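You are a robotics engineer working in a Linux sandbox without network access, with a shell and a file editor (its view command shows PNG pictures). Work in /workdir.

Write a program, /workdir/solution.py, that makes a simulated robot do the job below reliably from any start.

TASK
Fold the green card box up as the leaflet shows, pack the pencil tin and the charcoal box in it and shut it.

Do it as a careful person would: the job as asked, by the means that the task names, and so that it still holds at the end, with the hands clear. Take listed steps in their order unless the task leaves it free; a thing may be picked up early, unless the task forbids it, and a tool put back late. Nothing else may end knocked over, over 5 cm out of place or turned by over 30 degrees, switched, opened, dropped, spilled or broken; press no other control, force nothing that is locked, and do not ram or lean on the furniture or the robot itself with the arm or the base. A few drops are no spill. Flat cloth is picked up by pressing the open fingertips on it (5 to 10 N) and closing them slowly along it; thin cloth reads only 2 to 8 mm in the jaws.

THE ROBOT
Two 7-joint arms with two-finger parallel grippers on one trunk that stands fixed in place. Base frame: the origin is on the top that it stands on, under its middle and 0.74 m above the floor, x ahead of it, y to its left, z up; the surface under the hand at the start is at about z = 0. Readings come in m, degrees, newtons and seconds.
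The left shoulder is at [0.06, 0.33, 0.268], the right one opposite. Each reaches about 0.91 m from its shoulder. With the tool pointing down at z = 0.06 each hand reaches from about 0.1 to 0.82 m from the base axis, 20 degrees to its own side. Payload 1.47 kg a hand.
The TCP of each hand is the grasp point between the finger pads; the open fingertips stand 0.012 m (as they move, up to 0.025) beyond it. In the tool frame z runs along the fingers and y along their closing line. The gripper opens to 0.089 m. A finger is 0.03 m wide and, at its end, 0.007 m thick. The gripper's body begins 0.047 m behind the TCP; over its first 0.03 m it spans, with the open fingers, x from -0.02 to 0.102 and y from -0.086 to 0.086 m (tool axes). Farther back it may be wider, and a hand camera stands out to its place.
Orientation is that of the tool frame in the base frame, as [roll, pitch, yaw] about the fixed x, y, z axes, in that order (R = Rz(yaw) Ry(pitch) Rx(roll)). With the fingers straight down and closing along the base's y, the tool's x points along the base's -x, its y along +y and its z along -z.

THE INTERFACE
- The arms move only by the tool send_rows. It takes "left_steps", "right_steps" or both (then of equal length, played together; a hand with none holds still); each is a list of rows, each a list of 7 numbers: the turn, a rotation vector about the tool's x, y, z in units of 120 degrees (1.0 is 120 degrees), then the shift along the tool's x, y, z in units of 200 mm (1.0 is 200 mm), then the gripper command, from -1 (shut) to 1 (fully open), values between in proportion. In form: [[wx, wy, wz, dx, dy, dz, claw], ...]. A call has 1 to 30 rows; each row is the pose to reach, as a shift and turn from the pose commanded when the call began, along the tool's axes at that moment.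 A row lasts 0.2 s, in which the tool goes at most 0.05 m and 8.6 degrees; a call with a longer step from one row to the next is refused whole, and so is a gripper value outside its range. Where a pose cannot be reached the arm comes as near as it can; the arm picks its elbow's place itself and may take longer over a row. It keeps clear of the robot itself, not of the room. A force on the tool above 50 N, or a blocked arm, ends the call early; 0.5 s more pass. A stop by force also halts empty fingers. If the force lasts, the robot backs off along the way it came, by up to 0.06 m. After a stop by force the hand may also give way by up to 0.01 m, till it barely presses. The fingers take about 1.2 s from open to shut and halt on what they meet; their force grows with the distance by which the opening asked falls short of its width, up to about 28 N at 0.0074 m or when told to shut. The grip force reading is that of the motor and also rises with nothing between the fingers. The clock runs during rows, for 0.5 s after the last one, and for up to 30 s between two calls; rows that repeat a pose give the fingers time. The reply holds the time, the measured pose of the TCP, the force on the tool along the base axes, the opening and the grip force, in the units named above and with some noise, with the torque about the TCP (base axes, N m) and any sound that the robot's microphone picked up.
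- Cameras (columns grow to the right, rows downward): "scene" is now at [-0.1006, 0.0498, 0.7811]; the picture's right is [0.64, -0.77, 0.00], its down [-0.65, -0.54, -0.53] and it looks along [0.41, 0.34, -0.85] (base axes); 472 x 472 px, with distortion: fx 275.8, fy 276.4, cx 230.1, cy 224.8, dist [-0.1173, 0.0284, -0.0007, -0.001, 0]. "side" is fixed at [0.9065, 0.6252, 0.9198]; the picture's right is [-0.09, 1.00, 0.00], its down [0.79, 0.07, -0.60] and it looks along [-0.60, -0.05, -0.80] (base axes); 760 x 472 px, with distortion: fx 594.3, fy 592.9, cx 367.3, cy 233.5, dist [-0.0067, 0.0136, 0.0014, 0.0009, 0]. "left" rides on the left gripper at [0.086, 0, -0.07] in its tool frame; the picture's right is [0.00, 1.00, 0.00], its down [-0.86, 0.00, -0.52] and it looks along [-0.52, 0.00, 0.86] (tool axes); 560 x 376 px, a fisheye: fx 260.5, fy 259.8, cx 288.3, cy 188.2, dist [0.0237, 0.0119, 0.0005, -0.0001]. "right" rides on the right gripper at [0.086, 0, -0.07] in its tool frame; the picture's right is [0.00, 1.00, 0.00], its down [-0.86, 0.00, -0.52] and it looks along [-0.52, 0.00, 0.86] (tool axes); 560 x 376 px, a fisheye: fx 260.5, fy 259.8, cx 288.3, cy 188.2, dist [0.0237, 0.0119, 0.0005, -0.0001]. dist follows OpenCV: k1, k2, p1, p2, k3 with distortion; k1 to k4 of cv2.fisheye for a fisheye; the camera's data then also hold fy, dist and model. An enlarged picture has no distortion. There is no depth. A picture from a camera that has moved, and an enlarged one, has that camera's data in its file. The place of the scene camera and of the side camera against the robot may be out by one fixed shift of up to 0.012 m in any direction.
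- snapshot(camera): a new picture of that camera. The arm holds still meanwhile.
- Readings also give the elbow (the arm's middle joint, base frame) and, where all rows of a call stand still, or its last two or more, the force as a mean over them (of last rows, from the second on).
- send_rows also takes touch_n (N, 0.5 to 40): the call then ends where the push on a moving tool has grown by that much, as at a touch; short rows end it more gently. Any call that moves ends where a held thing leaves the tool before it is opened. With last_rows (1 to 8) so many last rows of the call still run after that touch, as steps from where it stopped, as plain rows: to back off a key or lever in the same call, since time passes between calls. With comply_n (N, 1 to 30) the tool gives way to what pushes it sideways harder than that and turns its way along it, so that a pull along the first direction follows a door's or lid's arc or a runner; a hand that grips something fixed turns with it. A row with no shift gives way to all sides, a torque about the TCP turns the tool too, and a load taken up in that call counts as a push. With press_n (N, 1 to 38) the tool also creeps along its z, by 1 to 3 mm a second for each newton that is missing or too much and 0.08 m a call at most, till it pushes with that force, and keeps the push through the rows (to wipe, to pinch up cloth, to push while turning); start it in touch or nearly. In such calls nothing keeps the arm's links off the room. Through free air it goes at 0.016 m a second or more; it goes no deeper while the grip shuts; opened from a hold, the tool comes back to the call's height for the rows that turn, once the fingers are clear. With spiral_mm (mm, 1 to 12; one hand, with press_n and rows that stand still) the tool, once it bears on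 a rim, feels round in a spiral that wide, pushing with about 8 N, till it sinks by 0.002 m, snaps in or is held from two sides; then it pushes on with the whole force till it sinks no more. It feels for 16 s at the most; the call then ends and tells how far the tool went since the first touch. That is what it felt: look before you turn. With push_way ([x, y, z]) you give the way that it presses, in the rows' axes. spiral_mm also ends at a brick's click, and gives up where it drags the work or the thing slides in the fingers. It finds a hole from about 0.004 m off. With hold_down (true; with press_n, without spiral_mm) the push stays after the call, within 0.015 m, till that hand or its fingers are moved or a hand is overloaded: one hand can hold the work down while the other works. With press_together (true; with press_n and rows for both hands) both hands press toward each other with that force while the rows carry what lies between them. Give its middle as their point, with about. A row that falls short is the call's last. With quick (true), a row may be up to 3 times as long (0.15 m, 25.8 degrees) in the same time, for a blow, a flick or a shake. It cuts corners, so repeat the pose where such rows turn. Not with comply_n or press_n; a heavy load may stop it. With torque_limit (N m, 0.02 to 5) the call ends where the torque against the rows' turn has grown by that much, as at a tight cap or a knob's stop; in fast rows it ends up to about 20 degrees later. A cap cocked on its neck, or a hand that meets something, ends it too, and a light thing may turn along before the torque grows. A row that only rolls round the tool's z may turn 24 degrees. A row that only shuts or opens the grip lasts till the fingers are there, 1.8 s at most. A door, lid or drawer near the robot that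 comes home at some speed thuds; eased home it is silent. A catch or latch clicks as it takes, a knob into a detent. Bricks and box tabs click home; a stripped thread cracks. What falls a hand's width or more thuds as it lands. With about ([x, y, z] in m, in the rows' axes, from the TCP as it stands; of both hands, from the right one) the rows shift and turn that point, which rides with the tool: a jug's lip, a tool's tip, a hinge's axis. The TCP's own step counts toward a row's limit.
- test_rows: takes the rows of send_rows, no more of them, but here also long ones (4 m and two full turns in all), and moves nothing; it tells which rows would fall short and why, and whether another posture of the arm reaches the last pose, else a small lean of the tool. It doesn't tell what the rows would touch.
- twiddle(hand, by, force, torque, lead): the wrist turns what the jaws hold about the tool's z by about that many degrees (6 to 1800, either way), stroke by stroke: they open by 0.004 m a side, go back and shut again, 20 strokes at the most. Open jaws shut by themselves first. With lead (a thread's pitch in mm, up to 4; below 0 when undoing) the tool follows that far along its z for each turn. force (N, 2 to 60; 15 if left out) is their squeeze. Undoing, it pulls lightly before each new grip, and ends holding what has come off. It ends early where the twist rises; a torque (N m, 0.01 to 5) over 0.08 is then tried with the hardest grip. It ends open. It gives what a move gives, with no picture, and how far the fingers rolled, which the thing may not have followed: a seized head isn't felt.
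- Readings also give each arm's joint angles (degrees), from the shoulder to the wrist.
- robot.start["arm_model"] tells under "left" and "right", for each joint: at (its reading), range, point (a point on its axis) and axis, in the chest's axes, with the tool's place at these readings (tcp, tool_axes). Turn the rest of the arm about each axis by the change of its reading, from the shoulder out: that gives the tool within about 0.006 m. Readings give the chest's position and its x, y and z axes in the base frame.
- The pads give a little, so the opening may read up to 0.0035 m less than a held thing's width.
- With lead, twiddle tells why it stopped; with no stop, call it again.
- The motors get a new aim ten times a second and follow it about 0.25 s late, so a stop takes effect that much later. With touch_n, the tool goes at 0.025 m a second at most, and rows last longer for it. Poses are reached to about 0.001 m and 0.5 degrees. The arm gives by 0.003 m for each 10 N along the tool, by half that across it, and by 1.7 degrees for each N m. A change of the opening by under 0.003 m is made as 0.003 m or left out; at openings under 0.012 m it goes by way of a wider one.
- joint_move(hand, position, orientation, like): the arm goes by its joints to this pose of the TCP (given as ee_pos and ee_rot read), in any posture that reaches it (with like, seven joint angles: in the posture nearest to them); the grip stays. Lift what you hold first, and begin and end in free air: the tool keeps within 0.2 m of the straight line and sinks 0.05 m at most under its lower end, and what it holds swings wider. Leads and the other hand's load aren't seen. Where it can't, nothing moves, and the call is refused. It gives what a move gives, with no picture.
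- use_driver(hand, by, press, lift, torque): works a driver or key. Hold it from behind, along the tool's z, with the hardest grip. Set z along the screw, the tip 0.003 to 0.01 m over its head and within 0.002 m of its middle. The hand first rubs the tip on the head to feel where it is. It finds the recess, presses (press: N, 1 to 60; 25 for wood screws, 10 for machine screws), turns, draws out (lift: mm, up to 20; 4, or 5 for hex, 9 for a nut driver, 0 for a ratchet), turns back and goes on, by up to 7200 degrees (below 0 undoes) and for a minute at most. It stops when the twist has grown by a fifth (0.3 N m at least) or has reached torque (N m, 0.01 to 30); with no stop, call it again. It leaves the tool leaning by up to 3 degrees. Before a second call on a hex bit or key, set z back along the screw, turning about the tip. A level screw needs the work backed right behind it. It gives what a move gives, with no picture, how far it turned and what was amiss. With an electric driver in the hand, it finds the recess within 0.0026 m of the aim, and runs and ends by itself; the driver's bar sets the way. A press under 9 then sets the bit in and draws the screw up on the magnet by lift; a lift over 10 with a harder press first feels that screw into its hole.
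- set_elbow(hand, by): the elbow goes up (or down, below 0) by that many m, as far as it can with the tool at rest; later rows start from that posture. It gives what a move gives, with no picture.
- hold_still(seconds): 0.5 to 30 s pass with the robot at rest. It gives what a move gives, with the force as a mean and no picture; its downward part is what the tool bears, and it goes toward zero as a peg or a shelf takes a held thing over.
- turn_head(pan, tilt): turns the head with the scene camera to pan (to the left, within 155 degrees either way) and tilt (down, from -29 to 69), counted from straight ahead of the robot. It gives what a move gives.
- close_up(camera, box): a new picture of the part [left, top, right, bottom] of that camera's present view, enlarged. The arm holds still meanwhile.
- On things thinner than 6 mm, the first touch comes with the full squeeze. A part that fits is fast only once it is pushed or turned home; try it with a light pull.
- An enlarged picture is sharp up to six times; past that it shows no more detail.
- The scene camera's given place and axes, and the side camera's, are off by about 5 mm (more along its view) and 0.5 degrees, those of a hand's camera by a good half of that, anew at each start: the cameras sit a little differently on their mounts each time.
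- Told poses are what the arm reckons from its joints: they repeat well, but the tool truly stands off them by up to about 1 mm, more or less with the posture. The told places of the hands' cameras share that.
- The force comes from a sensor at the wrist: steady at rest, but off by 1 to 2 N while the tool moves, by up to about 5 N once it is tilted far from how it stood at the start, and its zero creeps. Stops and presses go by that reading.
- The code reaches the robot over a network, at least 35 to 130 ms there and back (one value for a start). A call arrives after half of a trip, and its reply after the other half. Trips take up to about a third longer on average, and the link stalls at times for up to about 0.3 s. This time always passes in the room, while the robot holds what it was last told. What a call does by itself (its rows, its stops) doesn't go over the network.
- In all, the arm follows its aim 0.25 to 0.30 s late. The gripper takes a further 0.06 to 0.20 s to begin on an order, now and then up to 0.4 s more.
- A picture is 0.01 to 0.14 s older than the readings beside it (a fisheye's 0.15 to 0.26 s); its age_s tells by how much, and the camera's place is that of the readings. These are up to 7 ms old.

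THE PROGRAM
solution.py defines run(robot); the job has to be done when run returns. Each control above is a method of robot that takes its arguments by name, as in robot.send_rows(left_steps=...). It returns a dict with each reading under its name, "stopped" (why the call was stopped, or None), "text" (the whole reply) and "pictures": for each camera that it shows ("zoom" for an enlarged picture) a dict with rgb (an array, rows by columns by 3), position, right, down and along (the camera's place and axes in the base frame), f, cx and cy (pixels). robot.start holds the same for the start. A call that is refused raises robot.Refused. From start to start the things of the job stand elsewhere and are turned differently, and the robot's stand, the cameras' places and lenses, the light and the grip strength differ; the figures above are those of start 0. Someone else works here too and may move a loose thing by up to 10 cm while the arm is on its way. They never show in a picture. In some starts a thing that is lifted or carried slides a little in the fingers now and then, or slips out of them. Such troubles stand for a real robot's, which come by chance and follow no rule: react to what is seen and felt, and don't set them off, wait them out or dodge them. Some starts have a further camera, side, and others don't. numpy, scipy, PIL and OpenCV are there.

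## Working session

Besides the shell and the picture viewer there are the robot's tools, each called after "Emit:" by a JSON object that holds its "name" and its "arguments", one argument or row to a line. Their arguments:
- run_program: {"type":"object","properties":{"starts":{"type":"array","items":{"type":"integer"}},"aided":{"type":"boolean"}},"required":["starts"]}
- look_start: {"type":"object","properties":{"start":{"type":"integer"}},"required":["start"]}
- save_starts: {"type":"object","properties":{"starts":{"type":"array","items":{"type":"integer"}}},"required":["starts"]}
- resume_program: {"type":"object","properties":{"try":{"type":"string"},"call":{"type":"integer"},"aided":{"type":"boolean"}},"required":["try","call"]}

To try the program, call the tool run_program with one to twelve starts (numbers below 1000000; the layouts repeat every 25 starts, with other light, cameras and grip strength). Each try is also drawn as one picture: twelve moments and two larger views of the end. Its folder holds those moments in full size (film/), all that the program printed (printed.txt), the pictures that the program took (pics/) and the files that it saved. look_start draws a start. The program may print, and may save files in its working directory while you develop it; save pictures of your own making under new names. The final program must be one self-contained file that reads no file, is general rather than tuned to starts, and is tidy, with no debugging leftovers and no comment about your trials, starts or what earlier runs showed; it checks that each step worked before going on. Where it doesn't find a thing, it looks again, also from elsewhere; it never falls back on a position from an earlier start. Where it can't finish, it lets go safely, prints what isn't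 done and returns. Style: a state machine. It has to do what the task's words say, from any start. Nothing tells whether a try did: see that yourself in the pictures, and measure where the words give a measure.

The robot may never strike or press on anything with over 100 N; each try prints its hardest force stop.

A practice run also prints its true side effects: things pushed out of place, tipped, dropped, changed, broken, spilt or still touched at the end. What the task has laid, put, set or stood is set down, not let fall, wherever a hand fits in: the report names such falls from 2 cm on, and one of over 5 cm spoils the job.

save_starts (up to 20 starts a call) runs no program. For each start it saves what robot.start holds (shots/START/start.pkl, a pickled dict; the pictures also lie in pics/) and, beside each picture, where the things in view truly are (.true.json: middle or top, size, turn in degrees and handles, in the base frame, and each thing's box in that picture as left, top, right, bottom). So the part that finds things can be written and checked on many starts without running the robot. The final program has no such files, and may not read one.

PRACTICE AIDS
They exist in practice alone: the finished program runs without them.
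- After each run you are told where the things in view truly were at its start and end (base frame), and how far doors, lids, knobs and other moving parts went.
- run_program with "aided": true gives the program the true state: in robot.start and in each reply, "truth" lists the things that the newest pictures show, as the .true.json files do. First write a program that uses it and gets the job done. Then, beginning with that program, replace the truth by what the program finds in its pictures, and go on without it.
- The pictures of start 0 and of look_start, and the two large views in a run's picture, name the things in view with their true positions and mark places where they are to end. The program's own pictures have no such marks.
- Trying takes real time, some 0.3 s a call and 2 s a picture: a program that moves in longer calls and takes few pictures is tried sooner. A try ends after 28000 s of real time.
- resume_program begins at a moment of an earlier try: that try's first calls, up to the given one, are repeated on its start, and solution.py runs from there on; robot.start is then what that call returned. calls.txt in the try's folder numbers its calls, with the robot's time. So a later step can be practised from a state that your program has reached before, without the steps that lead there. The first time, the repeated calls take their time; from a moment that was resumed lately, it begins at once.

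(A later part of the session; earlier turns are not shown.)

```bash
cd /workdir; cat src/60_skills.py
```

```text
# ---------------------------------------------------------------------------------- handiwork

HOLD_FORCE, DRAG_FORCE, EAR_FOLD = 26, 8, 161
FOLDS = {"side": (152, 8, 4.5), "wing": (157, 8, 4.5), "flap": (112, 1, 16)}    # over-fold to, seconds there, hand's tilt


class Hands:
    """What the hands do to the box and to the loose things."""

    def __init__(self, arms, eyes):
        self.arms, self.eyes = arms, eyes
        self.holding, self.push_way = None, None
        self.follows = 0.65

    def box(self):
        return self.eyes.box()

    # -- holding the card down

    def hold(self, station):
        hand, M = station.hands[STEADY], station.poses[0][0]
        if self.holding == (hand, M.tolist()):
            return False
        self.release()
        arms, B = self.arms, self.box()

        def at(z):
            return B @ shift(z=z) @ M

        arms.travel(hand, at(0.09), 0, [at(0.004)])
        if arms.move(hand, at(0.012), step=0.005, touch_n=6):
            raise Failed("something is in the holding hand's way")
        arms.move(hand, at(0.004), step=0.003)
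        fingers = at(0)[:3, 2]
        self.push_way = unit(-UP - 0.35 * unit(fingers * [1, 1, 0]))
        arms.busy, self.holding = hand, (hand, M.tolist())
        force = HOLD_FORCE * min(1, (0.8 / norm((at(0)[:3, 3] - SHOULDER[hand])[:2])) ** 2.5)
        arms.move(hand, pause=10, press_n=force, hold_down=True, push_way=(at(0)[:3, :3].T @ self.push_way).tolist())
        if arms.force(hand)[2] < HOLD_FORCE / 2:
            raise Failed("the holding hand doesn't bear on the card")
        self.eyes.tie(hand)
        return True

    def release(self):
        """Tells whether a hand was holding the card down."""
        if not self.holding:
            return False
        arms, hand = self.arms, self.holding[0]
        path = pose(p=np.linspace(0, 0.08, 3)[:, None] * UP - 0.018 * self.push_way) @ arms.pose(hand)
        arms.make_room(hand, path, 0)
        self.eyes.tie(None)
        self.holding, arms.busy, arms.aim[hand] = None, None, arms.pose(hand)
        arms.move(hand, *path, step=0.02)
        arms.arrive(hand, 0.003)
        return True

    # -- folding

    def land(self, hand, at, then):
        """Sets the fingertips on the table and tells at what height they met it; at(z) is the pose for a height."""
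        arms = self.arms
        arms.travel(hand, *at(0.085), then)
        if arms.move(hand, at(0.025), at(0.007), step=0.005, touch_n=5):
            raise Failed("the fingers came down on something")
        arms.arrive(hand)
        arms.move(hand, at(-0.004), step=0.003, touch_n=1.5)
        height = arms.aim[hand][2, 3] - at(0)[0][2, 3]
        if height > 0.0026:
            raise Failed("the fingers came down on the card")
        return height

    def fold(self, station):
        """Lifts a panel by its edge, folds it well past upright so that the crease takes a set, and lets it spring back."""
        arms, hand, name, need = self.arms, station.hands[WORKING], station.name, station.stage.needs[1]
        goal, seconds, last_tilt = FOLDS[name.split()[-1]]
        crease, outline = PANELS[name][1:]
        first, last = apply(np.linalg.inv(crease), need.points[:2])
        length, crease = apply(np.linalg.inv(crease), outline)[:, 0].max(), crease @ shift(y=first[1])
        R, slide, width = crease[:3, :3].T @ station.turns[1], last[1] - first[1], need.width
        finger, radius = np.sign(R[0, 1]), (length + CARD) * sin(39) + 0.001

        def at(u, z, v=0.0, tilt=4.5):
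            return self.box() @ crease @ tip(ry(tilt) @ R, (u, v, z), width, finger), width

        def lifting(angle):
            return at(length * cos(angle) - 0.0015 * sin(angle) - 0.011, table + (length + CARD) * sin(angle))

        def over(angle):
            return at(radius * cos(angle) + 0.0015 * sin(angle), table + 0.0015 + radius * sin(angle) - 0.0015 * cos(angle),
                      np.interp(angle, [85, 115], [0, slide]), last_tilt)

        def folded():
            u, _, z = apply(np.linalg.inv(self.box() @ crease) @ arms.pose(hand), [tip_offset(arms.width(hand), finger)])[0]
            return np.degrees(np.arctan2(z - table - 0.0015, u) + np.arcsin(0.0015 / np.hypot(u, z)))

        if self.eyes.angles[name] < 45:
            table = self.land(hand, lambda z: at(length + 0.012, z), self.box() @ station.poses[1])
            for top in (30, 39, 39, 39, 39):
                arms.move(hand, at(length + 0.002, table), at(length - 0.0055, table), *map(lifting, np.linspace(0, top, 9)), pause=3)
                if top > 35 and 2 < arms.force(hand) @ (self.box() @ crease)[:3, 0] < 9:
                    break
                arms.move(hand, at(length + 0.008, table + length * sin(top)), at(length + 0.008, table + 0.0005), pause=1)
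            else:
                raise Failed(f"the {name} doesn't come up")
        else:
            table, outside = 0.0007, length * cos(self.eyes.angles[name]) + 0.016
            arms.travel(hand, *at(outside, 0.085), self.box() @ station.poses[1])
            arms.move(hand, at(outside, table + radius), step=0.01)
        arms.move(hand, at(0.002, table + radius, tilt=last_tilt), step=0.005, turn=3, pause=1)
        angle = goal
        arms.move(hand, *map(over, np.linspace(90, angle, 9)[1:]), step=0.02, pause=1)
        while folded() < goal - 1 and angle < goal + 20:
            angle += min(8, 1.2 * (goal - folded()))
            arms.move(hand, over(angle), pause=2)
        arms.wait(seconds)
        arms.move(hand, *map(over, np.arange(angle - 15, 114, -15)),
                  *[at(u, z, slide, last_tilt) for u, z in ((0, radius), (0.012, radius), (0.025, 0.085))], step=0.02)

    def ear(self, station):
        """Sweeps an ear round its upright crease with the shut fingers, then sets its side wall upright again."""
        arms, hand, R, B = self.arms, station.hands[WORKING], station.turns[1], self.box()
        s, end = np.sign(station.stage.needs[1].points[0, :2])

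        def at(angle, off=0.0015, z=0.01):
            along, outward = np.array([-s * sin(angle), end * cos(angle), 0]), np.array([s * cos(angle), end * sin(angle), 0])
            corner = np.clip(4 * R.T @ outward, -1, 1) * [0.015, 0.012, 0]
            return B @ tip(R, np.array([s * 0.0865, end * 0.0782, z]) + 0.042 * along + off * outward + R @ corner)

        def beside(x, z):
            return B @ tip(R, (s * (x + (0.015 if abs(R[0, 0]) > 0.5 else 0.012)), end * 0.05, z))

        start = np.clip(self.eyes.angles[station.name], 0, 60)
        arms.travel(hand, at(start, 0.022, 0.075), 0, B @ station.poses[1])
        if arms.move(hand, at(start, 0.022), step=0.005, touch_n=5):
            raise Failed("the fingers came down on something")
        arms.move(hand, *map(at, np.linspace(start, 90, 8)), *map(at, np.linspace(90, EAR_FOLD, 8)[1:]))
        arms.wait(5)
        arms.move(hand, *map(at, np.linspace(EAR_FOLD, 70, 6)[1:]), at(70, z=0.075), beside(0.11, 0.075), beside(0.11, 0.035))
        arms.move(hand, beside(0.085, 0.035), step=0.01, pause=1)
        arms.move(hand, beside(0.11, 0.035), beside(0.11, 0.085), step=0.02)

    def front_wall(self, station):
        """Stands the front wall up, rolls its top and the inner wall over the ears, and presses the tabs into their slots."""
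        arms, hand, crease = self.arms, station.hands[WORKING], PANELS["front wall"][1]
        R, length = crease[:3, :3].T @ station.turns[1], 0.1025
        outer = np.sign(R[0, 1])

        def at(u, z, tilt=6.5, width=0.04, finger=outer):
            return self.box() @ crease @ tip(ry(tilt) @ R, (u, 0, z), width, finger), width

        def arc(hinge, radius, angles):
            return [at(hinge + radius * cos(a) - 0.0015 * sin(a), table + (radius + 0.002) * sin(a)) for a in angles]

        def top(angle, depth=0.0):
            return at(-0.002 - 0.021 * sin(angle) + (0.002 - depth) * cos(angle),
                      0.0507 + 0.021 * cos(angle) + (0.002 - depth) * sin(angle), 2)

        def inner(u, z, tilt=0.0, width=0.028):
            return at(u, z, tilt, width, -outer)

        def rolling(angle):
            u, z = -0.0066 - 0.041 * cos(angle) - 0.0005 * sin(angle), 0.0515 - 0.041 * sin(angle) + 0.0005 * cos(angle)
            across = np.array([0.002 - u, z - np.interp(angle, [10, 68], [0.025, 0.0135])])
            return inner(u, z, heading(across), norm(across))

        if self.eyes.angles["front wall"] < 25:
            table = self.land(hand, lambda z: at(length + 0.012, z), self.box() @ station.poses[1])
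            for _ in range(3):
                enter = [at(u, table) for u in (length + 0.002, length - 0.0055, length - 0.011)]
                arms.move(hand, *enter, *arc(0.0525, 0.039, np.linspace(0, 48, 11)), pause=1)
                arms.move(hand, at(length + 0.008, table + 0.029), at(length + 0.008, table + 0.0005), pause=1)
                arms.move(hand, *enter, *arc(0, length - 0.013, np.r_[0, np.linspace(0, 45, 12)]), pause=3)
                if 1 < arms.force(hand) @ (self.box() @ crease)[:3, 0] < 8:
                    break
                arms.move(hand, at(length + 0.008, 0.065), at(length + 0.008, table + 0.0005), pause=1)
            else:
                raise Failed("the front wall doesn't come up")
            arms.move(hand, at(0.03, 0.07), at(0, 0.071), step=0.01, pause=1)
            arms.move(hand, *[top(a, 0.007) for a in np.linspace(0, 75, 13)[1:]])
            arms.wait(8)
            arms.move(hand, *map(top, (60, 30, 0)), at(0.04, 0.085), at(0.08, 0.085), inner(0.055, 0.085, 38, 0.054), pause=1)
        else:
            arms.travel(hand, *inner(0.08, 0.1, 38, 0.054), self.box() @ station.poses[1])
            arms.move(hand, inner(0.055, 0.085, 38, 0.054))
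        path = ((0.02, 0.084), (-0.005, 0.082), (-0.027, 0.074), (-0.042, 0.06))
        arms.move(hand, *[inner(u, z, 38, 0.054) for u, z in path], step=0.008, pause=1)
        arms.move(hand, *map(rolling, (10, 25, 40, 55)), step=0.004, turn=4, pause=1)
        arms.move(hand, inner(-0.022, 0.012), inner(-0.0235, 0.0048), step=0.004, pause=1)
        arms.move(hand, inner(-0.006, 0.0075, width=0), pause=3)
        pinched = arms.width(hand)
        arms.move(hand, inner(-0.018, 0.007, width=0.032), pause=1)
        arms.move(hand, inner(-0.018, 0.085, width=0.032), step=0.02)
        if pinched > 0.0125:
            raise Failed("the inner wall doesn't come home")
        arms.move(hand, inner(-0.008, 0.075, width=0), inner(-0.008, 0.06, width=0), pause=1)
        arms.move(hand, inner(-0.008, 0.05, width=0), step=0.003, touch_n=2)
        arms.move(hand, pause=20, press_n=15)
        arms.lift(hand, 0.11)

    def back_wall(self, station):
        """One hand tips the tray, the other reaches under the lid and carries it up and over to set the back wall's crease."""
        arms, (steady, hand), B = self.arms, station.hands, self.box()
        grip = tip(station.turns[0], (0, FRONT_WALL_Y, 0.03))

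        def at(y, z):
            return B @ tip(station.turns[1], (0, y, z))

        self.take_wall(steady, grip, B @ station.poses[0])
        B = self.box()
        arms.travel(hand, at(0.36, 0.1), 0, B @ station.poses[1])
        arms.move(steady, B @ shift(z=0.002) @ about(rx(12), (0, -0.083, 0)) @ grip, turn=3)
        arms.move(hand, at(0.36, 0.015), at(0.268, 0.015), step=0.025, pause=1)
        arms.move(steady, B @ grip, turn=3, pause=1)
        path = ((0.268, 0.03), (0.262, 0.055), (0.245, 0.085), (0.22, 0.11), (0.19, 0.13), (0.165, 0.135),
                (0.16, 0.1), (0.145, 0.06), (0.135, 0.03), (0.115, 0.033), (0.1, 0.038), (0.085, 0.04))
        arms.move(hand, *[at(y, z) for y, z in path], step=0.01)
        arms.wait(8)
        arms.move(hand, at(0.13, 0.04), at(0.18, 0.06), at(0.22, 0.08), at(0.26, 0.12), step=0.02)
        self.leave_wall(steady)

    def lid(self, station):
        """One hand swings the lid over and down; the other backs the box, then tucks the flap in behind the front wall."""
        arms, (steady, hand), B = self.arms, station.hands, self.box()

        def face(y, z, tilt):
            return B @ tip(leaning(90, tilt, 180), (0, y, z), x=-0.015)

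        def on_lid(wall, lid, along):
            way, out = np.array([0, cos(wall + lid), sin(wall + lid)]), np.array([0, sin(wall + lid), -cos(wall + lid)])
            hinge = np.array([0, 0.0815 + 0.0494 * cos(wall), 0.0015 + 0.0494 * sin(wall)])
            return B @ tip(station.turns[1], hinge + along * way + 0.008 * out)

        def swing(*path):
            steps = [q for a, b in zip(path, path[1:]) for q in np.linspace(a, b, 5)[1:]]
            arms.move(hand, *[on_lid(*q) for q in steps], step=0.02, pause=1)

        arms.travel(steady, face(-0.12, 0.11, 25), 0, B @ station.poses[0])
        if arms.move(steady, face(-0.11, 0.04, 25), step=0.005, touch_n=5):
            raise Failed("the fingers came down on something")
        arms.move(steady, face(-0.084, 0.04, 25), step=0.01)
        arms.busy = steady
        wall, lid = self.eyes.angles["back wall"], self.eyes.angles["lid"]
        arms.travel(hand, B @ shift(y=0.03) @ np.linalg.inv(B) @ on_lid(wall - 3, lid - 7, 0.085), 0, B @ station.poses[1])
        swing((wall - 3, lid - 7, 0.085), (max(wall, 60), max(lid, 22), 0.08), (max(wall, 78), max(lid, 22), 0.075),
              (90, max(lid, 22), 0.07), (90, max(lid, 40), 0.064), (90, 55, 0.06), (90, 65, 0.058), (90, 73, 0.058))
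        arms.move(steady, face(-0.1, 0.04, 25), face(-0.1, 0.058, 10), step=0.01)
        arms.move(steady, face(-0.068, 0.058, 10), step=0.003, pause=1)
        swing((90, 73, 0.058), (90, 78, 0.059), (90, 83, 0.06), (90, 88, 0.061), (90, 92, 0.062))
        arms.move(steady, face(-0.11, 0.06, 10), step=0.01)
        swing((90, 92, 0.062), (90, 97, 0.064), (90, 102, 0.066))
        arms.wait(3)
        arms.lift(hand, 0.15, step=0.01)
        arms.lift(steady, 0.13)
        arms.busy = None

    # -- moving the box

    def take_wall(self, hand, grip, then):
        arms, M = self.arms, self.box() @ grip
        arms.travel(hand, shift(z=0.06) @ M, 0.035, then)
        if arms.move(hand, M, step=0.005, touch_n=4):
            raise Failed("the fingers came down on the wall")
        arms.busy = hand
        if not 0.0005 < arms.grip(hand, 0) < 0.013:
            raise Failed("the fingers don't hold the wall")
        self.eyes.tie(hand)

    def leave_wall(self, hand):
        self.eyes.tie(None)
        self.arms.busy = None
        self.arms.grip(hand, 0.035)
        self.arms.lift(hand, 0.12)

    def slide(self, route):
        """Takes the box by a wall and slides it along the route, as far as one grip reaches."""
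        def reached(choice):
            free = self.arms.room.fit(choice[0], flat(route) @ choice[1], 0.035)[2]
            count = np.argmin(np.r_[free > 0, False])
            return count, min(free[:count].min(initial=1), ENOUGH), choice[0] in self.eyes.mounts

        hand, grip = max(itertools.product(HANDS, wall_grips(self.eyes.angles)), key=reached)
        route = route[:reached((hand, grip))[0]]
        if len(route) < 2:
            raise Failed("no grip takes the box along its way")
        card = apply(flat(route[::2]), card_points(self.eyes.angles, 0.05)).reshape(-1, 3)
        if apart(self.arms.balls(OTHER[hand]), (card, 0.0)) < 0.03:
            self.arms.give_way(OTHER[hand], (card, 0.0))
        self.take_wall(hand, grip, flat(route) @ grip)
        self.arms.move(hand, *flat(route[1:]) @ grip, step=0.015, turn=4, pause=1)
        self.leave_wall(hand)
        self.eyes.place = route[-1]

    def drag(self, route):
        """Draws the flat blank some way along the route with the open fingertips; it follows them only in part."""
        arms, B = self.arms, self.box()
        wanted = (route[norm(route[:, :2] - route[0, :2]) < 0.08][-1] - route[0]) * [1, 1, 0]
        stroke = wanted / self.follows
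        spots = apply(B, [(x, y, CARD) for x, y in ((0, 0), (0.04, 0), (-0.04, 0), (0, -0.06), (0, 0.08), (0, -0.11), (0, 0.2))])
        spots = spots[arms.room.on_table(spots) > 0.05] - (stroke - wanted) / 2
        strokes = np.array([[tip(down(camera), spot + s * stroke, 0.06) for s in (0, 0.5, 1)]
                            for spot in spots for camera in range(0, 360, 30)])
        free = np.array([arms.room.fit(hand, strokes, 0.06)[2].min(-1) for hand in HANDS])
        which, best = np.unravel_index(np.argmax(np.minimum(free, AMPLE)), free.shape)
        if free.max() <= 0:
            raise Failed("no hand can draw the blank along its way")
        hand, start = HANDS[which], strokes[best, 0]
        arms.travel(hand, shift(z=0.05) @ start, 0.06, strokes[best])
        arms.move(hand, shift(z=0.012) @ start, step=0.02)
        arms.move(hand, shift(z=-0.004) @ start, step=0.004, touch_n=2)
        arms.move(hand, pause=8, press_n=DRAG_FORCE)
        arms.move(hand, pose(p=stroke) @ arms.aim[hand], step=0.005, pause=1, press_n=DRAG_FORCE)
        arms.lift(hand, 0.08)
        self.eyes.place = route[0] + wanted
        self.eyes.look_at_box()
        if norm(stroke) > 0.03:
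            self.follows = np.clip(dot(self.eyes.place - route[0], stroke) / dot(stroke, stroke), 0.5, 0.9)

    # -- the loose things

    def pick(self, name, hand, grasps):
        """Takes the thing up by one of these grasps (poses in its own frame) and tells by which."""
        arms, width = self.arms, ITEMS[name][1]
        self.eyes.look_at_item(name, hand)
        free = self.grasp_room(name, hand, grasps, self.eyes.items[name][None])[0]
        if free.max() <= 0:
            raise Failed(f"the {hand} hand can't get at the {name}")
        grasp = grasps[np.argmax(np.minimum(free, ENOUGH))]
        M = flat(self.eyes.items[name]) @ grasp
        arms.travel(hand, shift(z=0.06) @ M, width + 0.028, [M])
        if arms.move(hand, M, step=0.005, touch_n=4):
            raise Failed(f"the fingers came down on the {name}")
        if not -0.005 < arms.grip(hand, 0) - width < 0.003:
            raise Failed(f"the fingers don't hold the {name}")
        arms.loaded = hand
        self.eyes.forget(name)
        arms.move(hand, shift(z=0.04) @ M, step=0.015)
        return grasp

    def grasp_room(self, name, hand, grasps, places):
        """For each place of the thing and each grasp, the room that the hand has."""
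        poses = flat(places)[:, None] @ grasps
        centres, radii, free = self.arms.room.fit(hand, poses, ITEMS[name][1] + 0.028)
        return np.minimum(free, apart((centres, radii), (self.eyes.solid_points(without=name), 0.0)))

    def put(self, name, hand, M, height):
        """Carries the thing to that height above the pose, sets it down there and lets go."""
        arms, width = self.arms, ITEMS[name][1]
        arms.travel(hand, shift(z=height) @ M, 0, [M])
        if arms.width(hand) < width - 0.006:
            raise Failed(f"the {name} is no longer in the fingers")
        arms.move(hand, shift(z=-0.006) @ M, step=0.004, touch_n=3)
        if arms.aim[hand][2, 3] - M[2, 3] > 0.014:
            raise Failed(f"the {name} came down on something")
        arms.loaded = None
        arms.grip(hand, width + 0.01)
        arms.move(hand, shift(z=height + 0.01) @ arms.aim[hand], step=0.015)


def item_grasps(name, tilts):
    """Grasps across the thing's width, in its own frame, the plainest first."""
    return np.array([tip(ry(tilt) @ down(camera), (x, 0, 0.003 + 0.015 * sin(abs(tilt))), ITEMS[name][1])
                     for tilt in tilts for x in (0, 0.02, -0.02) for camera in (0, 180)])
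```

```bash
cd /workdir; cat src/70_job.py; cat dev.py; cat lg.sh
```

```text
# ---------------------------------------------------------------------------------- the state machine

STEPS = (("right side", "left side"), ("right back ear", "left back ear"), ("right front ear", "left front ear"),
         ("front wall",), ("right wing", "left wing"), ("flap",), ("back wall",), ("pencil tin",), ("charcoal box",), ("lid",))
GOOD_ANGLES = {"side": (85, 95), "ear": (86, 110), "wing": (88, 104), "flap": (45, 80), "back wall": (32, 75),
               "front wall": (84, 95), "wall top": (78, 98), "inner wall": (84, 102), "lid": (87, 100)}
TRIES = 6


class Job:
    """Each state is a method that does its part and returns the next state."""

    def __init__(self, robot):
        self.arms = Arms(robot)
        self.eyes = Eyes(self.arms)
        self.hands = Hands(self.arms, self.eyes)
        self.done, self.station, self.obstacle = set(), None, None
        self.failures, self.moves = 0, 0

    def remaining(self):
        return [names for group in STEPS if (names := [name for name in group if name not in self.done])]

    def survey(self):
        for hand in HANDS:
            self.arms.lift(hand, TRAVEL_Z)
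        self.eyes.survey()
        return self.choose

    def choose(self):
        """Picks the next step and where to do it."""
        if not self.remaining():
            return self.finish
        now, *later = self.remaining()
        eyes = self.eyes
        self.station = find_station(self.arms.room, eyes.angles, eyes.loose(), place_of(eyes.box()), now, sum(later, []))
        self.obstacle = next((name for name, place in eyes.loose().items() if self.station.room_for(name, place[None])[0] < 0.01), None)
        if (self.obstacle or len(self.station.route) > 1) and self.hands.release():
            eyes.look_at_box()
            return self.choose
        if self.obstacle:
            return self.clear
        if len(self.station.route) > 1:
            return self.shift_box
        return self.pack if self.station.name in ITEMS else self.crease

    def clear(self):
        """Puts a loose thing out of the way."""
        self.count_move()
        self.park(self.obstacle, HANDS)
        return self.choose

    def shift_box(self):
        self.count_move()
        if len(wall_grips(self.eyes.angles)):
            self.hands.slide(self.station.route)
            self.eyes.look_at_box()
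        else:
            self.hands.drag(self.station.route)
        return self.choose

    def crease(self):
        hands, station = self.hands, self.station
        kind = station.name.split()[-1]
        if station.name in ("back wall", "lid"):
            if hands.release():
                self.eyes.look_at_box()
                return self.choose
            (hands.lid if kind == "lid" else hands.back_wall)(station)
            return self.check
        if hands.hold(station):
            self.eyes.look_at_box()
        if norm(self.eyes.box()[:2, 3] - station.place[:2]) > 0.012:
            raise Failed("the box is not where it was")
        {"ear": hands.ear, "wall": hands.front_wall}.get(kind, hands.fold)(station)
        return self.check

    def check(self):
        """Looks whether the creases of the last step stand as they should."""
        name, result = self.station.name, self.station.stage.result
        self.eyes.look_at_box(result)
        for panel in (panel for panel in result if panel == name or name == "front wall" and "wall" in panel):
            low, high = GOOD_ANGLES.get(panel) or GOOD_ANGLES[panel.split()[-1]]
            if not low <= self.eyes.angles[panel] <= high:
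                raise Failed(f"the {panel} stands at {self.eyes.angles[panel]:.0f} degrees")
        return self.step_done(name)

    def pack(self):
        hands, name, hand = self.hands, self.station.name, self.station.hands[WORKING]
        if hands.release():
            self.eyes.look_at_box()
            return self.choose
        grasps = item_grasps(name, [0])[:2]
        if hands.grasp_room(name, hand, grasps, self.eyes.items[name][None]).max() < 0.004:
            self.count_move()
            self.park(name, [hand])
            return self.choose
        hands.pick(name, hand, grasps)
        target = self.eyes.box() @ shift(y=PACKED_Y[name], z=CARD)
        hands.put(name, hand, target @ tip(self.station.turns[0], (0, 0, 0.003), ITEMS[name][1]), 0.075)
        self.eyes.check_packed(name, place_of(target))
        return self.step_done(name)

    def park(self, name, takers):
        """Moves a loose thing to where it is in nobody's way and one of these hands can take it up."""
        hands, room, eyes = self.hands, self.arms.room, self.eyes
        start, grasps = eyes.items[name], item_grasps(name, (0, 15, -15, 30, -30))
        places = np.array([(x, y, start[2] + turn) for x in np.arange(-0.2, 0.8, 0.03) for y in np.arange(-0.9, 0.9, 0.03)
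                           for turn in range(0, 360, 30)])
        corners = apply(flat(places), rectangle(*ITEMS[name][:2]))
        places = places[np.minimum(room.on_table(corners), room.to_furniture(corners)).min(-1) > 0.03]
        takeable = [in_parts(lambda part: hands.grasp_room(name, taker, grasps[:2], part).max(1), places) for taker in takers]
        places = places[np.max(takeable, 0) > AMPLE]
        away = np.minimum(self.station.room_for(name, places), near_item(name, places, eyes.solid_points(without=name)))
        places, away = places[away > 0.025], away[away > 0.025]
        cost = norm((places - start) * [1, 1, 0]) + 0.0005 * abs(wrap(places[:, 2] - start[2])) + 3 * np.maximum(0.16 - away, 0)
        options = []
        for hand in HANDS:
            free = np.minimum(hands.grasp_room(name, hand, grasps, start[None])[0], ENOUGH)
            for i in np.argsort(-free, kind="stable")[:min(4, (free > 0).sum())]:
                there = in_parts(lambda part: hands.grasp_room(name, hand, grasps[i, None], part)[:, 0], places)
                options += [(cost[k] + cramped(free[i]) + 0.005 * i, hand, i, k) for k in np.nonzero(there > ENOUGH)[0]]
        if not options:
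            raise Failed(f"found no way to move the {name}")
        _, hand, i, k = min(options)
        hands.pick(name, hand, grasps[i, None])
        hands.put(name, hand, flat(places[k]) @ grasps[i], 0.04)
        eyes.remember(name, places[k])

    def count_move(self):
        self.moves += 1
        if self.moves > 25:
            raise Failed("things don't come to lie where they should")

    def step_done(self, name):
        self.done.add(name)
        self.failures = self.moves = 0
        return self.choose

    def recover(self):
        """After a failure: hands off, then a fresh look at everything."""
        self.let_go()
        if self.arms.room is None:
            return self.survey
        self.eyes.look_at_box(self.station.stage.result if self.station else {})
        return self.choose

    def let_go(self):
        arms = self.arms
        if hand := arms.loaded:
            arms.loaded = None
            if arms.width(hand) > 0.02:
                arms.move(hand, shift(z=0.02 - arms.pose(hand)[2, 3]) @ arms.pose(hand), step=0.005, touch_n=3)
        for hand in HANDS:
            if not self.hands.holding or hand != self.hands.holding[0]:
                arms.aim[hand] = arms.pose(hand)
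                if arms.reading[f"{hand}_grip_force"] > 10 and arms.width(hand) > 0.0005:
                    arms.grip(hand, arms.width(hand) + 0.015)
                arms.lift(hand, 0.12)
        self.hands.release()
        self.eyes.tie(None)
        arms.busy = None

    def finish(self):
        self.let_go()


def run(robot):
    job = Job(robot)
    state = job.survey
    while state:
        try:
            state = state()
        except Failed as failure:
            print(f"Trouble: {failure}.")
            job.failures += 1
            state = job.recover if job.failures < TRIES else job.finish if job.failures == TRIES else None
    missing = sum(job.remaining(), [])
    print(f"Not done: {', '.join(missing)}." if missing else "The box is folded, packed and shut.")
"""development wrapper: logging, aided eyes, pickles for resuming"""
import sys,os,pickle,time,inspect,traceback
sys.path.insert(0,'/workdir')
import numpy as np, sol
from sol import *
from geo import boxpose
np.set_printoptions(precision=3,suppress=True,linewidth=250)
TH={}; N=[0]; JOB=[None]; T0=time.time()
NAME={'lid flap':'flap','right lid wing':'right wing','left lid wing':'left wing'}
def note(r):
    for t in r.get('truth') or []: TH[t['name'].replace('green card box ','')]=t
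def true_angles(): return {NAME.get(n,n):t['now'] for n,t in TH.items() if 'now' in t}
def true_place():
    c,a=boxpose(TH); y=TH['green card box']['yaw']; a=np.degrees(a)
    return np.array([*c,y+np.clip(wrap(a-y),-.5,.5)])
def pl(t): return np.array([*t['centre'][:2],t['yaw']])
ab=lambda n:''.join(w[0] for w in n.split()).upper()
last={}
def changed():
    out=[]
    for n,v in sorted(true_angles().items()):
        if abs(v-last.get(n,0))>0.9: out.append(f'{ab(n)}={v:.0f}'); last[n]=v
    return ' '.join(out)
def st(p): return f"({p[0]*1000:.0f},{p[1]*1000:.0f},{p[2]:.1f})"
_call=Arms.call
def call(self,control,**k):
    r=_call(self,control,**k); N[0]+=1; note(r)
    fr=[f for f in inspect.stack(0) if f.filename.endswith('sol.py')]
    who=[f for f in fr if f.function not in('call','move','wait','grip','lift','follow','arrive','shot','straighten')]
    tag='<'.join(f.function for f in who[:2])+f':{who[0].lineno}' if who else ''
    h=[x for x in HANDS if x+'_steps' in k]; s=f"  {N[0]} t={self.reading['time']:.0f} {control[:4]} {tag}"
    if h: LAST[0]=h[0]
    h=LAST[0]; j=JOB[0]
    if j and j.eyes.place is not None and control in('send_rows','hold_still'):
        Bi=np.linalg.inv(j.eyes.box()); M=self.pose(h); w=self.width(h); t=apply(Bi@M,[tip_offset(w)])[0]*1000
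        el=norm(posture(h,M,w)[0]-self.balls(h)[0]).max()*1000
        s+=f" {h[0]} tip={np.round(t,1)} F={np.round(Bi[:3,:3]@self.force(h),1)} w={w*1000:.1f}"+(f" el={el:.0f}" if el>40 else '')
        if self.busy and self.busy!=h: s+=f" O={np.round(Bi[:3,:3]@self.force(self.busy)).astype(int)}"
    if TH: s+=' '+changed()
    for kk in r:
        if 'out of reach' in kk or kk=='heard': s+=f' !!{kk[:30]} {str(r[kk])[:30]}'
    if r.get('stopped') and 'as much as' not in r['stopped']: s+=' STOP '+r['stopped'][11:90]
    print(s); return r
LAST=['left']
Arms.call=call
def keep(shot,kind,eyes,**extra):
    pickle.dump(dict(picture=shot.picture,balls=shot.balls,hand=shot.hand,truth=dict(TH),kind=kind,place=place_of(eyes.box()) if eyes.place is not None else None,angles=dict(eyes.angles),reading={k:v for k,v in eyes.arms.reading.items() if k not in('pictures','text','truth')},**extra),open(f'shot_{N[0]:03d}.pkl','wb'))
class TrueEyes(Eyes):
    def survey(self):
        from offl import nominal_room
        c=TH['green card box']['centre']; s=1 if (c[1]<0 or c[0]<0.1) else 0
        self.arms.room=nominal_room(s,TH,None); self.place=true_place(); self.items={n:pl(TH[n]) for n in ITEMS}
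        keep(self.shot('scene'),'scene',self)
        pts=apply(self.box(),card_points(self.angles,0.05)); h=HANDS
        for rolls in((-100,-50),(-25,25),(50,100)):
            shot=self.view(pts,h,rolls); h=[shot.hand]; keep(shot,'calib',self)
        self.mounts[shot.hand]=1; self.place=true_place()
    def look_at_box(self,result={}):
        self.angles.update(result); shot=self.view(apply(self.box(),card_points(self.angles,0.05))); keep(shot,'box',self,result=result)
        hand=self.tied[0] if self.tied else None
        self.tied=None; self.place=true_place(); self.tie(hand); self.angles.update(true_angles())
        for n in self.loose(): self.items[n]=pl(TH[n])
    def look_at_item(self,name,hand):
        shot=self.view(apply(flat(self.items[name]),rim(rectangle(*ITEMS[name]),0.02)[0]),[hand]); keep(shot,'item',self,name=name)
        self.items[name]=pl(TH[name])
    def check_packed(self,name,place):
        shot=self.view(apply(flat(place),rim(rectangle(*ITEMS[name]),0.02)[0])); keep(shot,'packed',self,name=name)
        print('PACKED',name,st(place_of(np.linalg.inv(flat(true_place()))@flat(pl(TH[name])))),TH[name]['centre'][2],TH[name]['tilt'])
        self.place=true_place()
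def dump(job,state):
    a=job.arms; keepers=(a.robot,a.reading); a.robot=None; a.reading={k:v for k,v in a.reading.items() if k!='pictures'}
    pickle.dump((job,state.__name__,N[0],dict(TH)),open(f'job_{N[0]:03d}.pkl','wb')); a.robot,a.reading=keepers
def main(robot,eyes=None,resume=None,until=None,tries=None,hook=None):
    note(robot.start)
    if eyes: sol.Eyes=eyes
    if resume:
        job,name,N[0],th=pickle.load(open(resume,'rb')); TH.update({**th,**TH}); job.arms.robot=robot; state=getattr(job,name)
    else: job=Job(robot); state=job.survey
    JOB[0]=job
    if hook: state=hook(job) or state
    while state:
        name=state.__name__; S=job.station
        if name=='choose': dump(job,state)
        elif S and name in('crease','pack','shift_box','clear'):
            print(f"# {N[0]} t={job.arms.reading['time']:.0f} {name} {job.obstacle or ''} [{S.name}] v{[x.needs[0].points[0].tolist() for x in STAGES[S.name]].index(S.stage.needs[0].points[0].tolist())} by {S.hands[1]} room={S.room*1000:.0f} at {st(place_of(job.eyes.box()))}"+(f" -> {st(S.place)}" if len(S.route)>1 else ''))
        if until and until in job.done: break
        try:
            t=time.process_time(); state=state()
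            if name=='check': print('# OK',S.name,{ab(n):round(job.eyes.angles[n]) for n in S.stage.result})
        except Failed as f:
            print(f'# TROUBLE at {N[0]} in {name}:',f); job.failures+=1
            state=job.recover if job.failures<(tries or TRIES) else job.finish if job.failures==(tries or TRIES) else None
        except Exception:
            print('# CRASH',traceback.format_exc()[-900:]); break
    print('# END missing',sum(job.remaining(),[]),f"t={job.arms.reading['time']:.0f} calls={N[0]} wall={time.time()-T0:.0f}")
def quiet(robot,**k):
    """full log to a file, only the headlines to the report"""
    import io,contextlib
    with open('log.txt','w',buffering=1) as f, contextlib.redirect_stdout(f): main(robot,**k)
    L=[l.strip() for l in open('log.txt') if l.startswith(('# TROUBLE','# END','# CRASH'))]
    print('\n'.join(L[-5:]))
#!/bin/bash
# lg.sh run from to : calls of a log; lg.sh run : headlines
if [ -z "$2" ]; then grep '^#' /workdir/runs/$1/log.txt | sed 's/ room=/ r/; s/^# //' | cut -c1-130; else awk -v a=$2 -v b=$3 '{n=($1=="#")?last:$1; last=n; if(n>=a&&n<=b) print}' /workdir/runs/$1/log.txt | sed 's/  */ /g; s/ send / /; s/<crease//; s/\[ /[/g; s/ \]/]/g' | cut -c1-${4:-150}; fi
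```

```bash
cd /workdir; df -h . | tail -1; du -sh runs; ls runs | tail -8; ls runs/$(ls runs | tail -1) | head -20; ls runs/$(ls runs | tail -1)/pics | head; cat fake.py; cat fk.py; cat v_sur.py; cat offl.py
```

```text
/dev/vda        252G  2.2G   79G   3% /
634M	runs
067_start10
068_start0
068_start10
068_start13
068_start2
068_start6
068_start7
069_start0
calls.txt
film
film.png
pics
printed.txt
r.pkl
solution.py
111_scene.json
111_scene.png
112_side.json
112_side.png
113_left.json
113_left.png
114_right.json
114_right.png
115_scene.json
115_scene.png
"""kinematic stand-in for the robot, to catch plain bugs"""
import sys,pickle,os; sys.path.insert(0,'/workdir')
import dev; from dev import *; from geo import truth
class Fake:
    class Refused(Exception): pass
    def __init__(s,n):
        s.start=pickle.load(open(f'shots/{n}/start.pkl','rb')); s.start['truth']=list(truth(n).values()); s.r={k:v for k,v in s.start.items() if k not in('pictures','truth')}
        s.M={h:pose(Rotation.from_euler('xyz',s.r[h+'_ee_rot'],degrees=True).as_matrix(),s.r[h+'_ee_pos']) for h in HANDS}
    def hold_still(s,seconds): return dict(s.r)
    def set_elbow(s,hand,by): s.r[hand+"_joint angles"]=solve(hand,s.M[hand])*MIRROR[hand]; return dict(s.r)
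    def snapshot(s,camera): return dict(s.r,pictures=s.start['pictures'])
    def send_rows(s,**k):
        for h in HANDS:
            if h+'_steps' in k:
                R=np.array(k[h+'_steps']); P=[s.M[h]]+[s.M[h]@pose(spin(r[:3]*120),r[3:6]*.2) for r in R]
                for a,b in zip(P,P[1:]): assert gap(a,b)[0]<.05 and gap(a,b)[1]<8.6,gap(a,b)
                q=np.array(s.r[h+'_joint angles'])*MIRROR[h]
                for M in P: q=solve(h,M,q)
                s.r[h+'_joint angles']=q*MIRROR[h]
                M=s.M[h]=P[-1]; w=(R[-1,6]+1)*.0445; s.r['time']+=.2*len(R)+.6
                who=[f.function for f in inspect.stack(0)]
                if w<.001 and 'take_wall' in who: w=.003
                if w<.001 and ('pick' in who or 'put' in who): w=.04
                F=[0,0,26] if 'press_n' in k else [0,0,0]
                if 'fold' in who or 'front_wall' in who: F=s.M[h][:3,1]*5*np.sign(dot(s.M[h][:3,1],M[:3,3]-apply(JOB[0].eyes.box(),[(0,.235*('wing' in JOB[0].station.name),0)])[0]))
                s.r.update({h+'_ee_pos':M[:3,3],h+'_ee_rot':Rotation.from_matrix(M[:3,:3]).as_euler('xyz',degrees=True),h+'_gripper_width':w,h+'_elbow':posture(h,M,w)[0][2],h+'_ft_force':F})
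        return dict(s.r)
class E(TrueEyes):
    def look_at_box(self,result={}):
        self.view(apply(self.box(),card_points({**self.angles,**result},0.05))); self.angles.update(result)
    def look_at_item(self,name,hand): self.view(apply(flat(self.items[name]),rim(rectangle(*ITEMS[name]),0.02)[0]),[hand])
    def check_packed(self,n,p): pass
r=Fake(int(sys.argv[1])); os.makedirs('/tmp/fk',exist_ok=True); os.chdir('/tmp/fk'); dev.main(r,eyes=E,tries=2)
"""resume a job pickle on the kinematic stand-in"""
import sys,pickle,os; sys.path.insert(0,'/workdir')
import dev; from dev import *; from geo import truth
src=open('/workdir/fake.py').read().split("r=Fake(")[0]; exec(src)
def load(path):
    job,name,n,th=pickle.load(open(path,'rb')); TH.update(th); N[0]=n
    r=Fake(0); r.r=dict(job.arms.reading); r.r={k:v for k,v in r.r.items() if k not in('truth','heard') and 'reach' not in k}; r.r['stopped']=None; r.M={h:job.arms.pose(h) for h in HANDS}; job.arms.robot=r; JOB[0]=job
    job.eyes.__class__=E
    return job
"""offline check of the survey's first part on the saved starts"""
from offl import *
import sol
class Stop(Exception): pass
for s in map(int,sys.argv[1:]) if sys.argv[1:] else ALL:
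    st_=pickle.load(open(f'/workdir/shots/{s}/start.pkl','rb')); room,th=world(s); turns=[]
    class R:
        start=st_; Refused=Stop
        def snapshot(self,camera): return st_
        def turn_head(self,**k): turns.append(1); return st_
    a=Arms(R()); e=Eyes(a); sc=[]
    def stop(**k): raise Stop
    e.look_at_box=stop; loc=locate
    def spy(*x,**k):
        r=loc(*x,**k)
        if len(r) in(1,3) and r[0][1]>.3: sc.append(x[1][0]+f'{r[0][1]:.2f}')
        return r
    sol.locate=spy; t=time.time()
    try: e.survey()
    except Stop: pass
    except Failed as f: print(s,f,sc); continue
    def err(p,q,m=360): d=p-q; return f"({d[0]*1000:.0f},{d[1]*1000:.0f},{(d[2]+m/2)%m-m/2:.0f})"
    T=a.room.table@np.linalg.inv(room.table); y=[round(1000*(coordinates(a.room.table,SHOULDER[h])[1])) for h in HANDS]
    print(s,f'{time.time()-t:.0f}s',len(turns),'table',y,round(heading(np.linalg.inv(a.room.table)[:3,0])),'leaf',err(place_of(a.room.leaflet),pl(th['leaflet'])),'box',err(e.place,pl(th['green card box'])),*[err(e.items[n],pl(th[n]),180) if n in e.items else '-' for n in ITEMS],*sc)
import sys,glob,time,pickle; sys.path.insert(0,'/workdir')
from sol import *
from geo import truth
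np.set_printoptions(precision=3,suppress=True,linewidth=200)
ALL=sorted(int(p.split('/')[-2]) for p in glob.glob('/workdir/shots/*/start.pkl'))
def pl(t): return np.array([*t['centre'][:2],t['yaw']])
def nominal_table(s):
    if s%25 in(1,4,5): return flat((-0.12,0,-90))
    return flat((0.06,0.33,-135))@shift(0,-0.088)
def nominal_room(s,th,st):
    tb=nominal_table(s); L=flat(pl(th['leaflet']))
    P=[apply(L,rectangle(.42,.193)),apply(flat(pl(th['green card box'])),rectangle(.27,.37))]
    P+=[apply(flat(pl(th[n])),rectangle(*ITEMS[n][:2])) for n in ITEMS]+[SHOULDER[h]+rectangle(.12,.12) for h in HANDS]
    r=Room(tb,.75,L); r.covers(np.vstack(P)); return r
def world(s):
    th=truth(s); return nominal_room(s,th,None),th
def st(p): d=p[:2]-[0.06,0.33]; return f"(s{(d[0]+d[1])*70.7:.0f} t{(d[0]-d[1])*70.7:.0f} {p[2]:.0f})"
```

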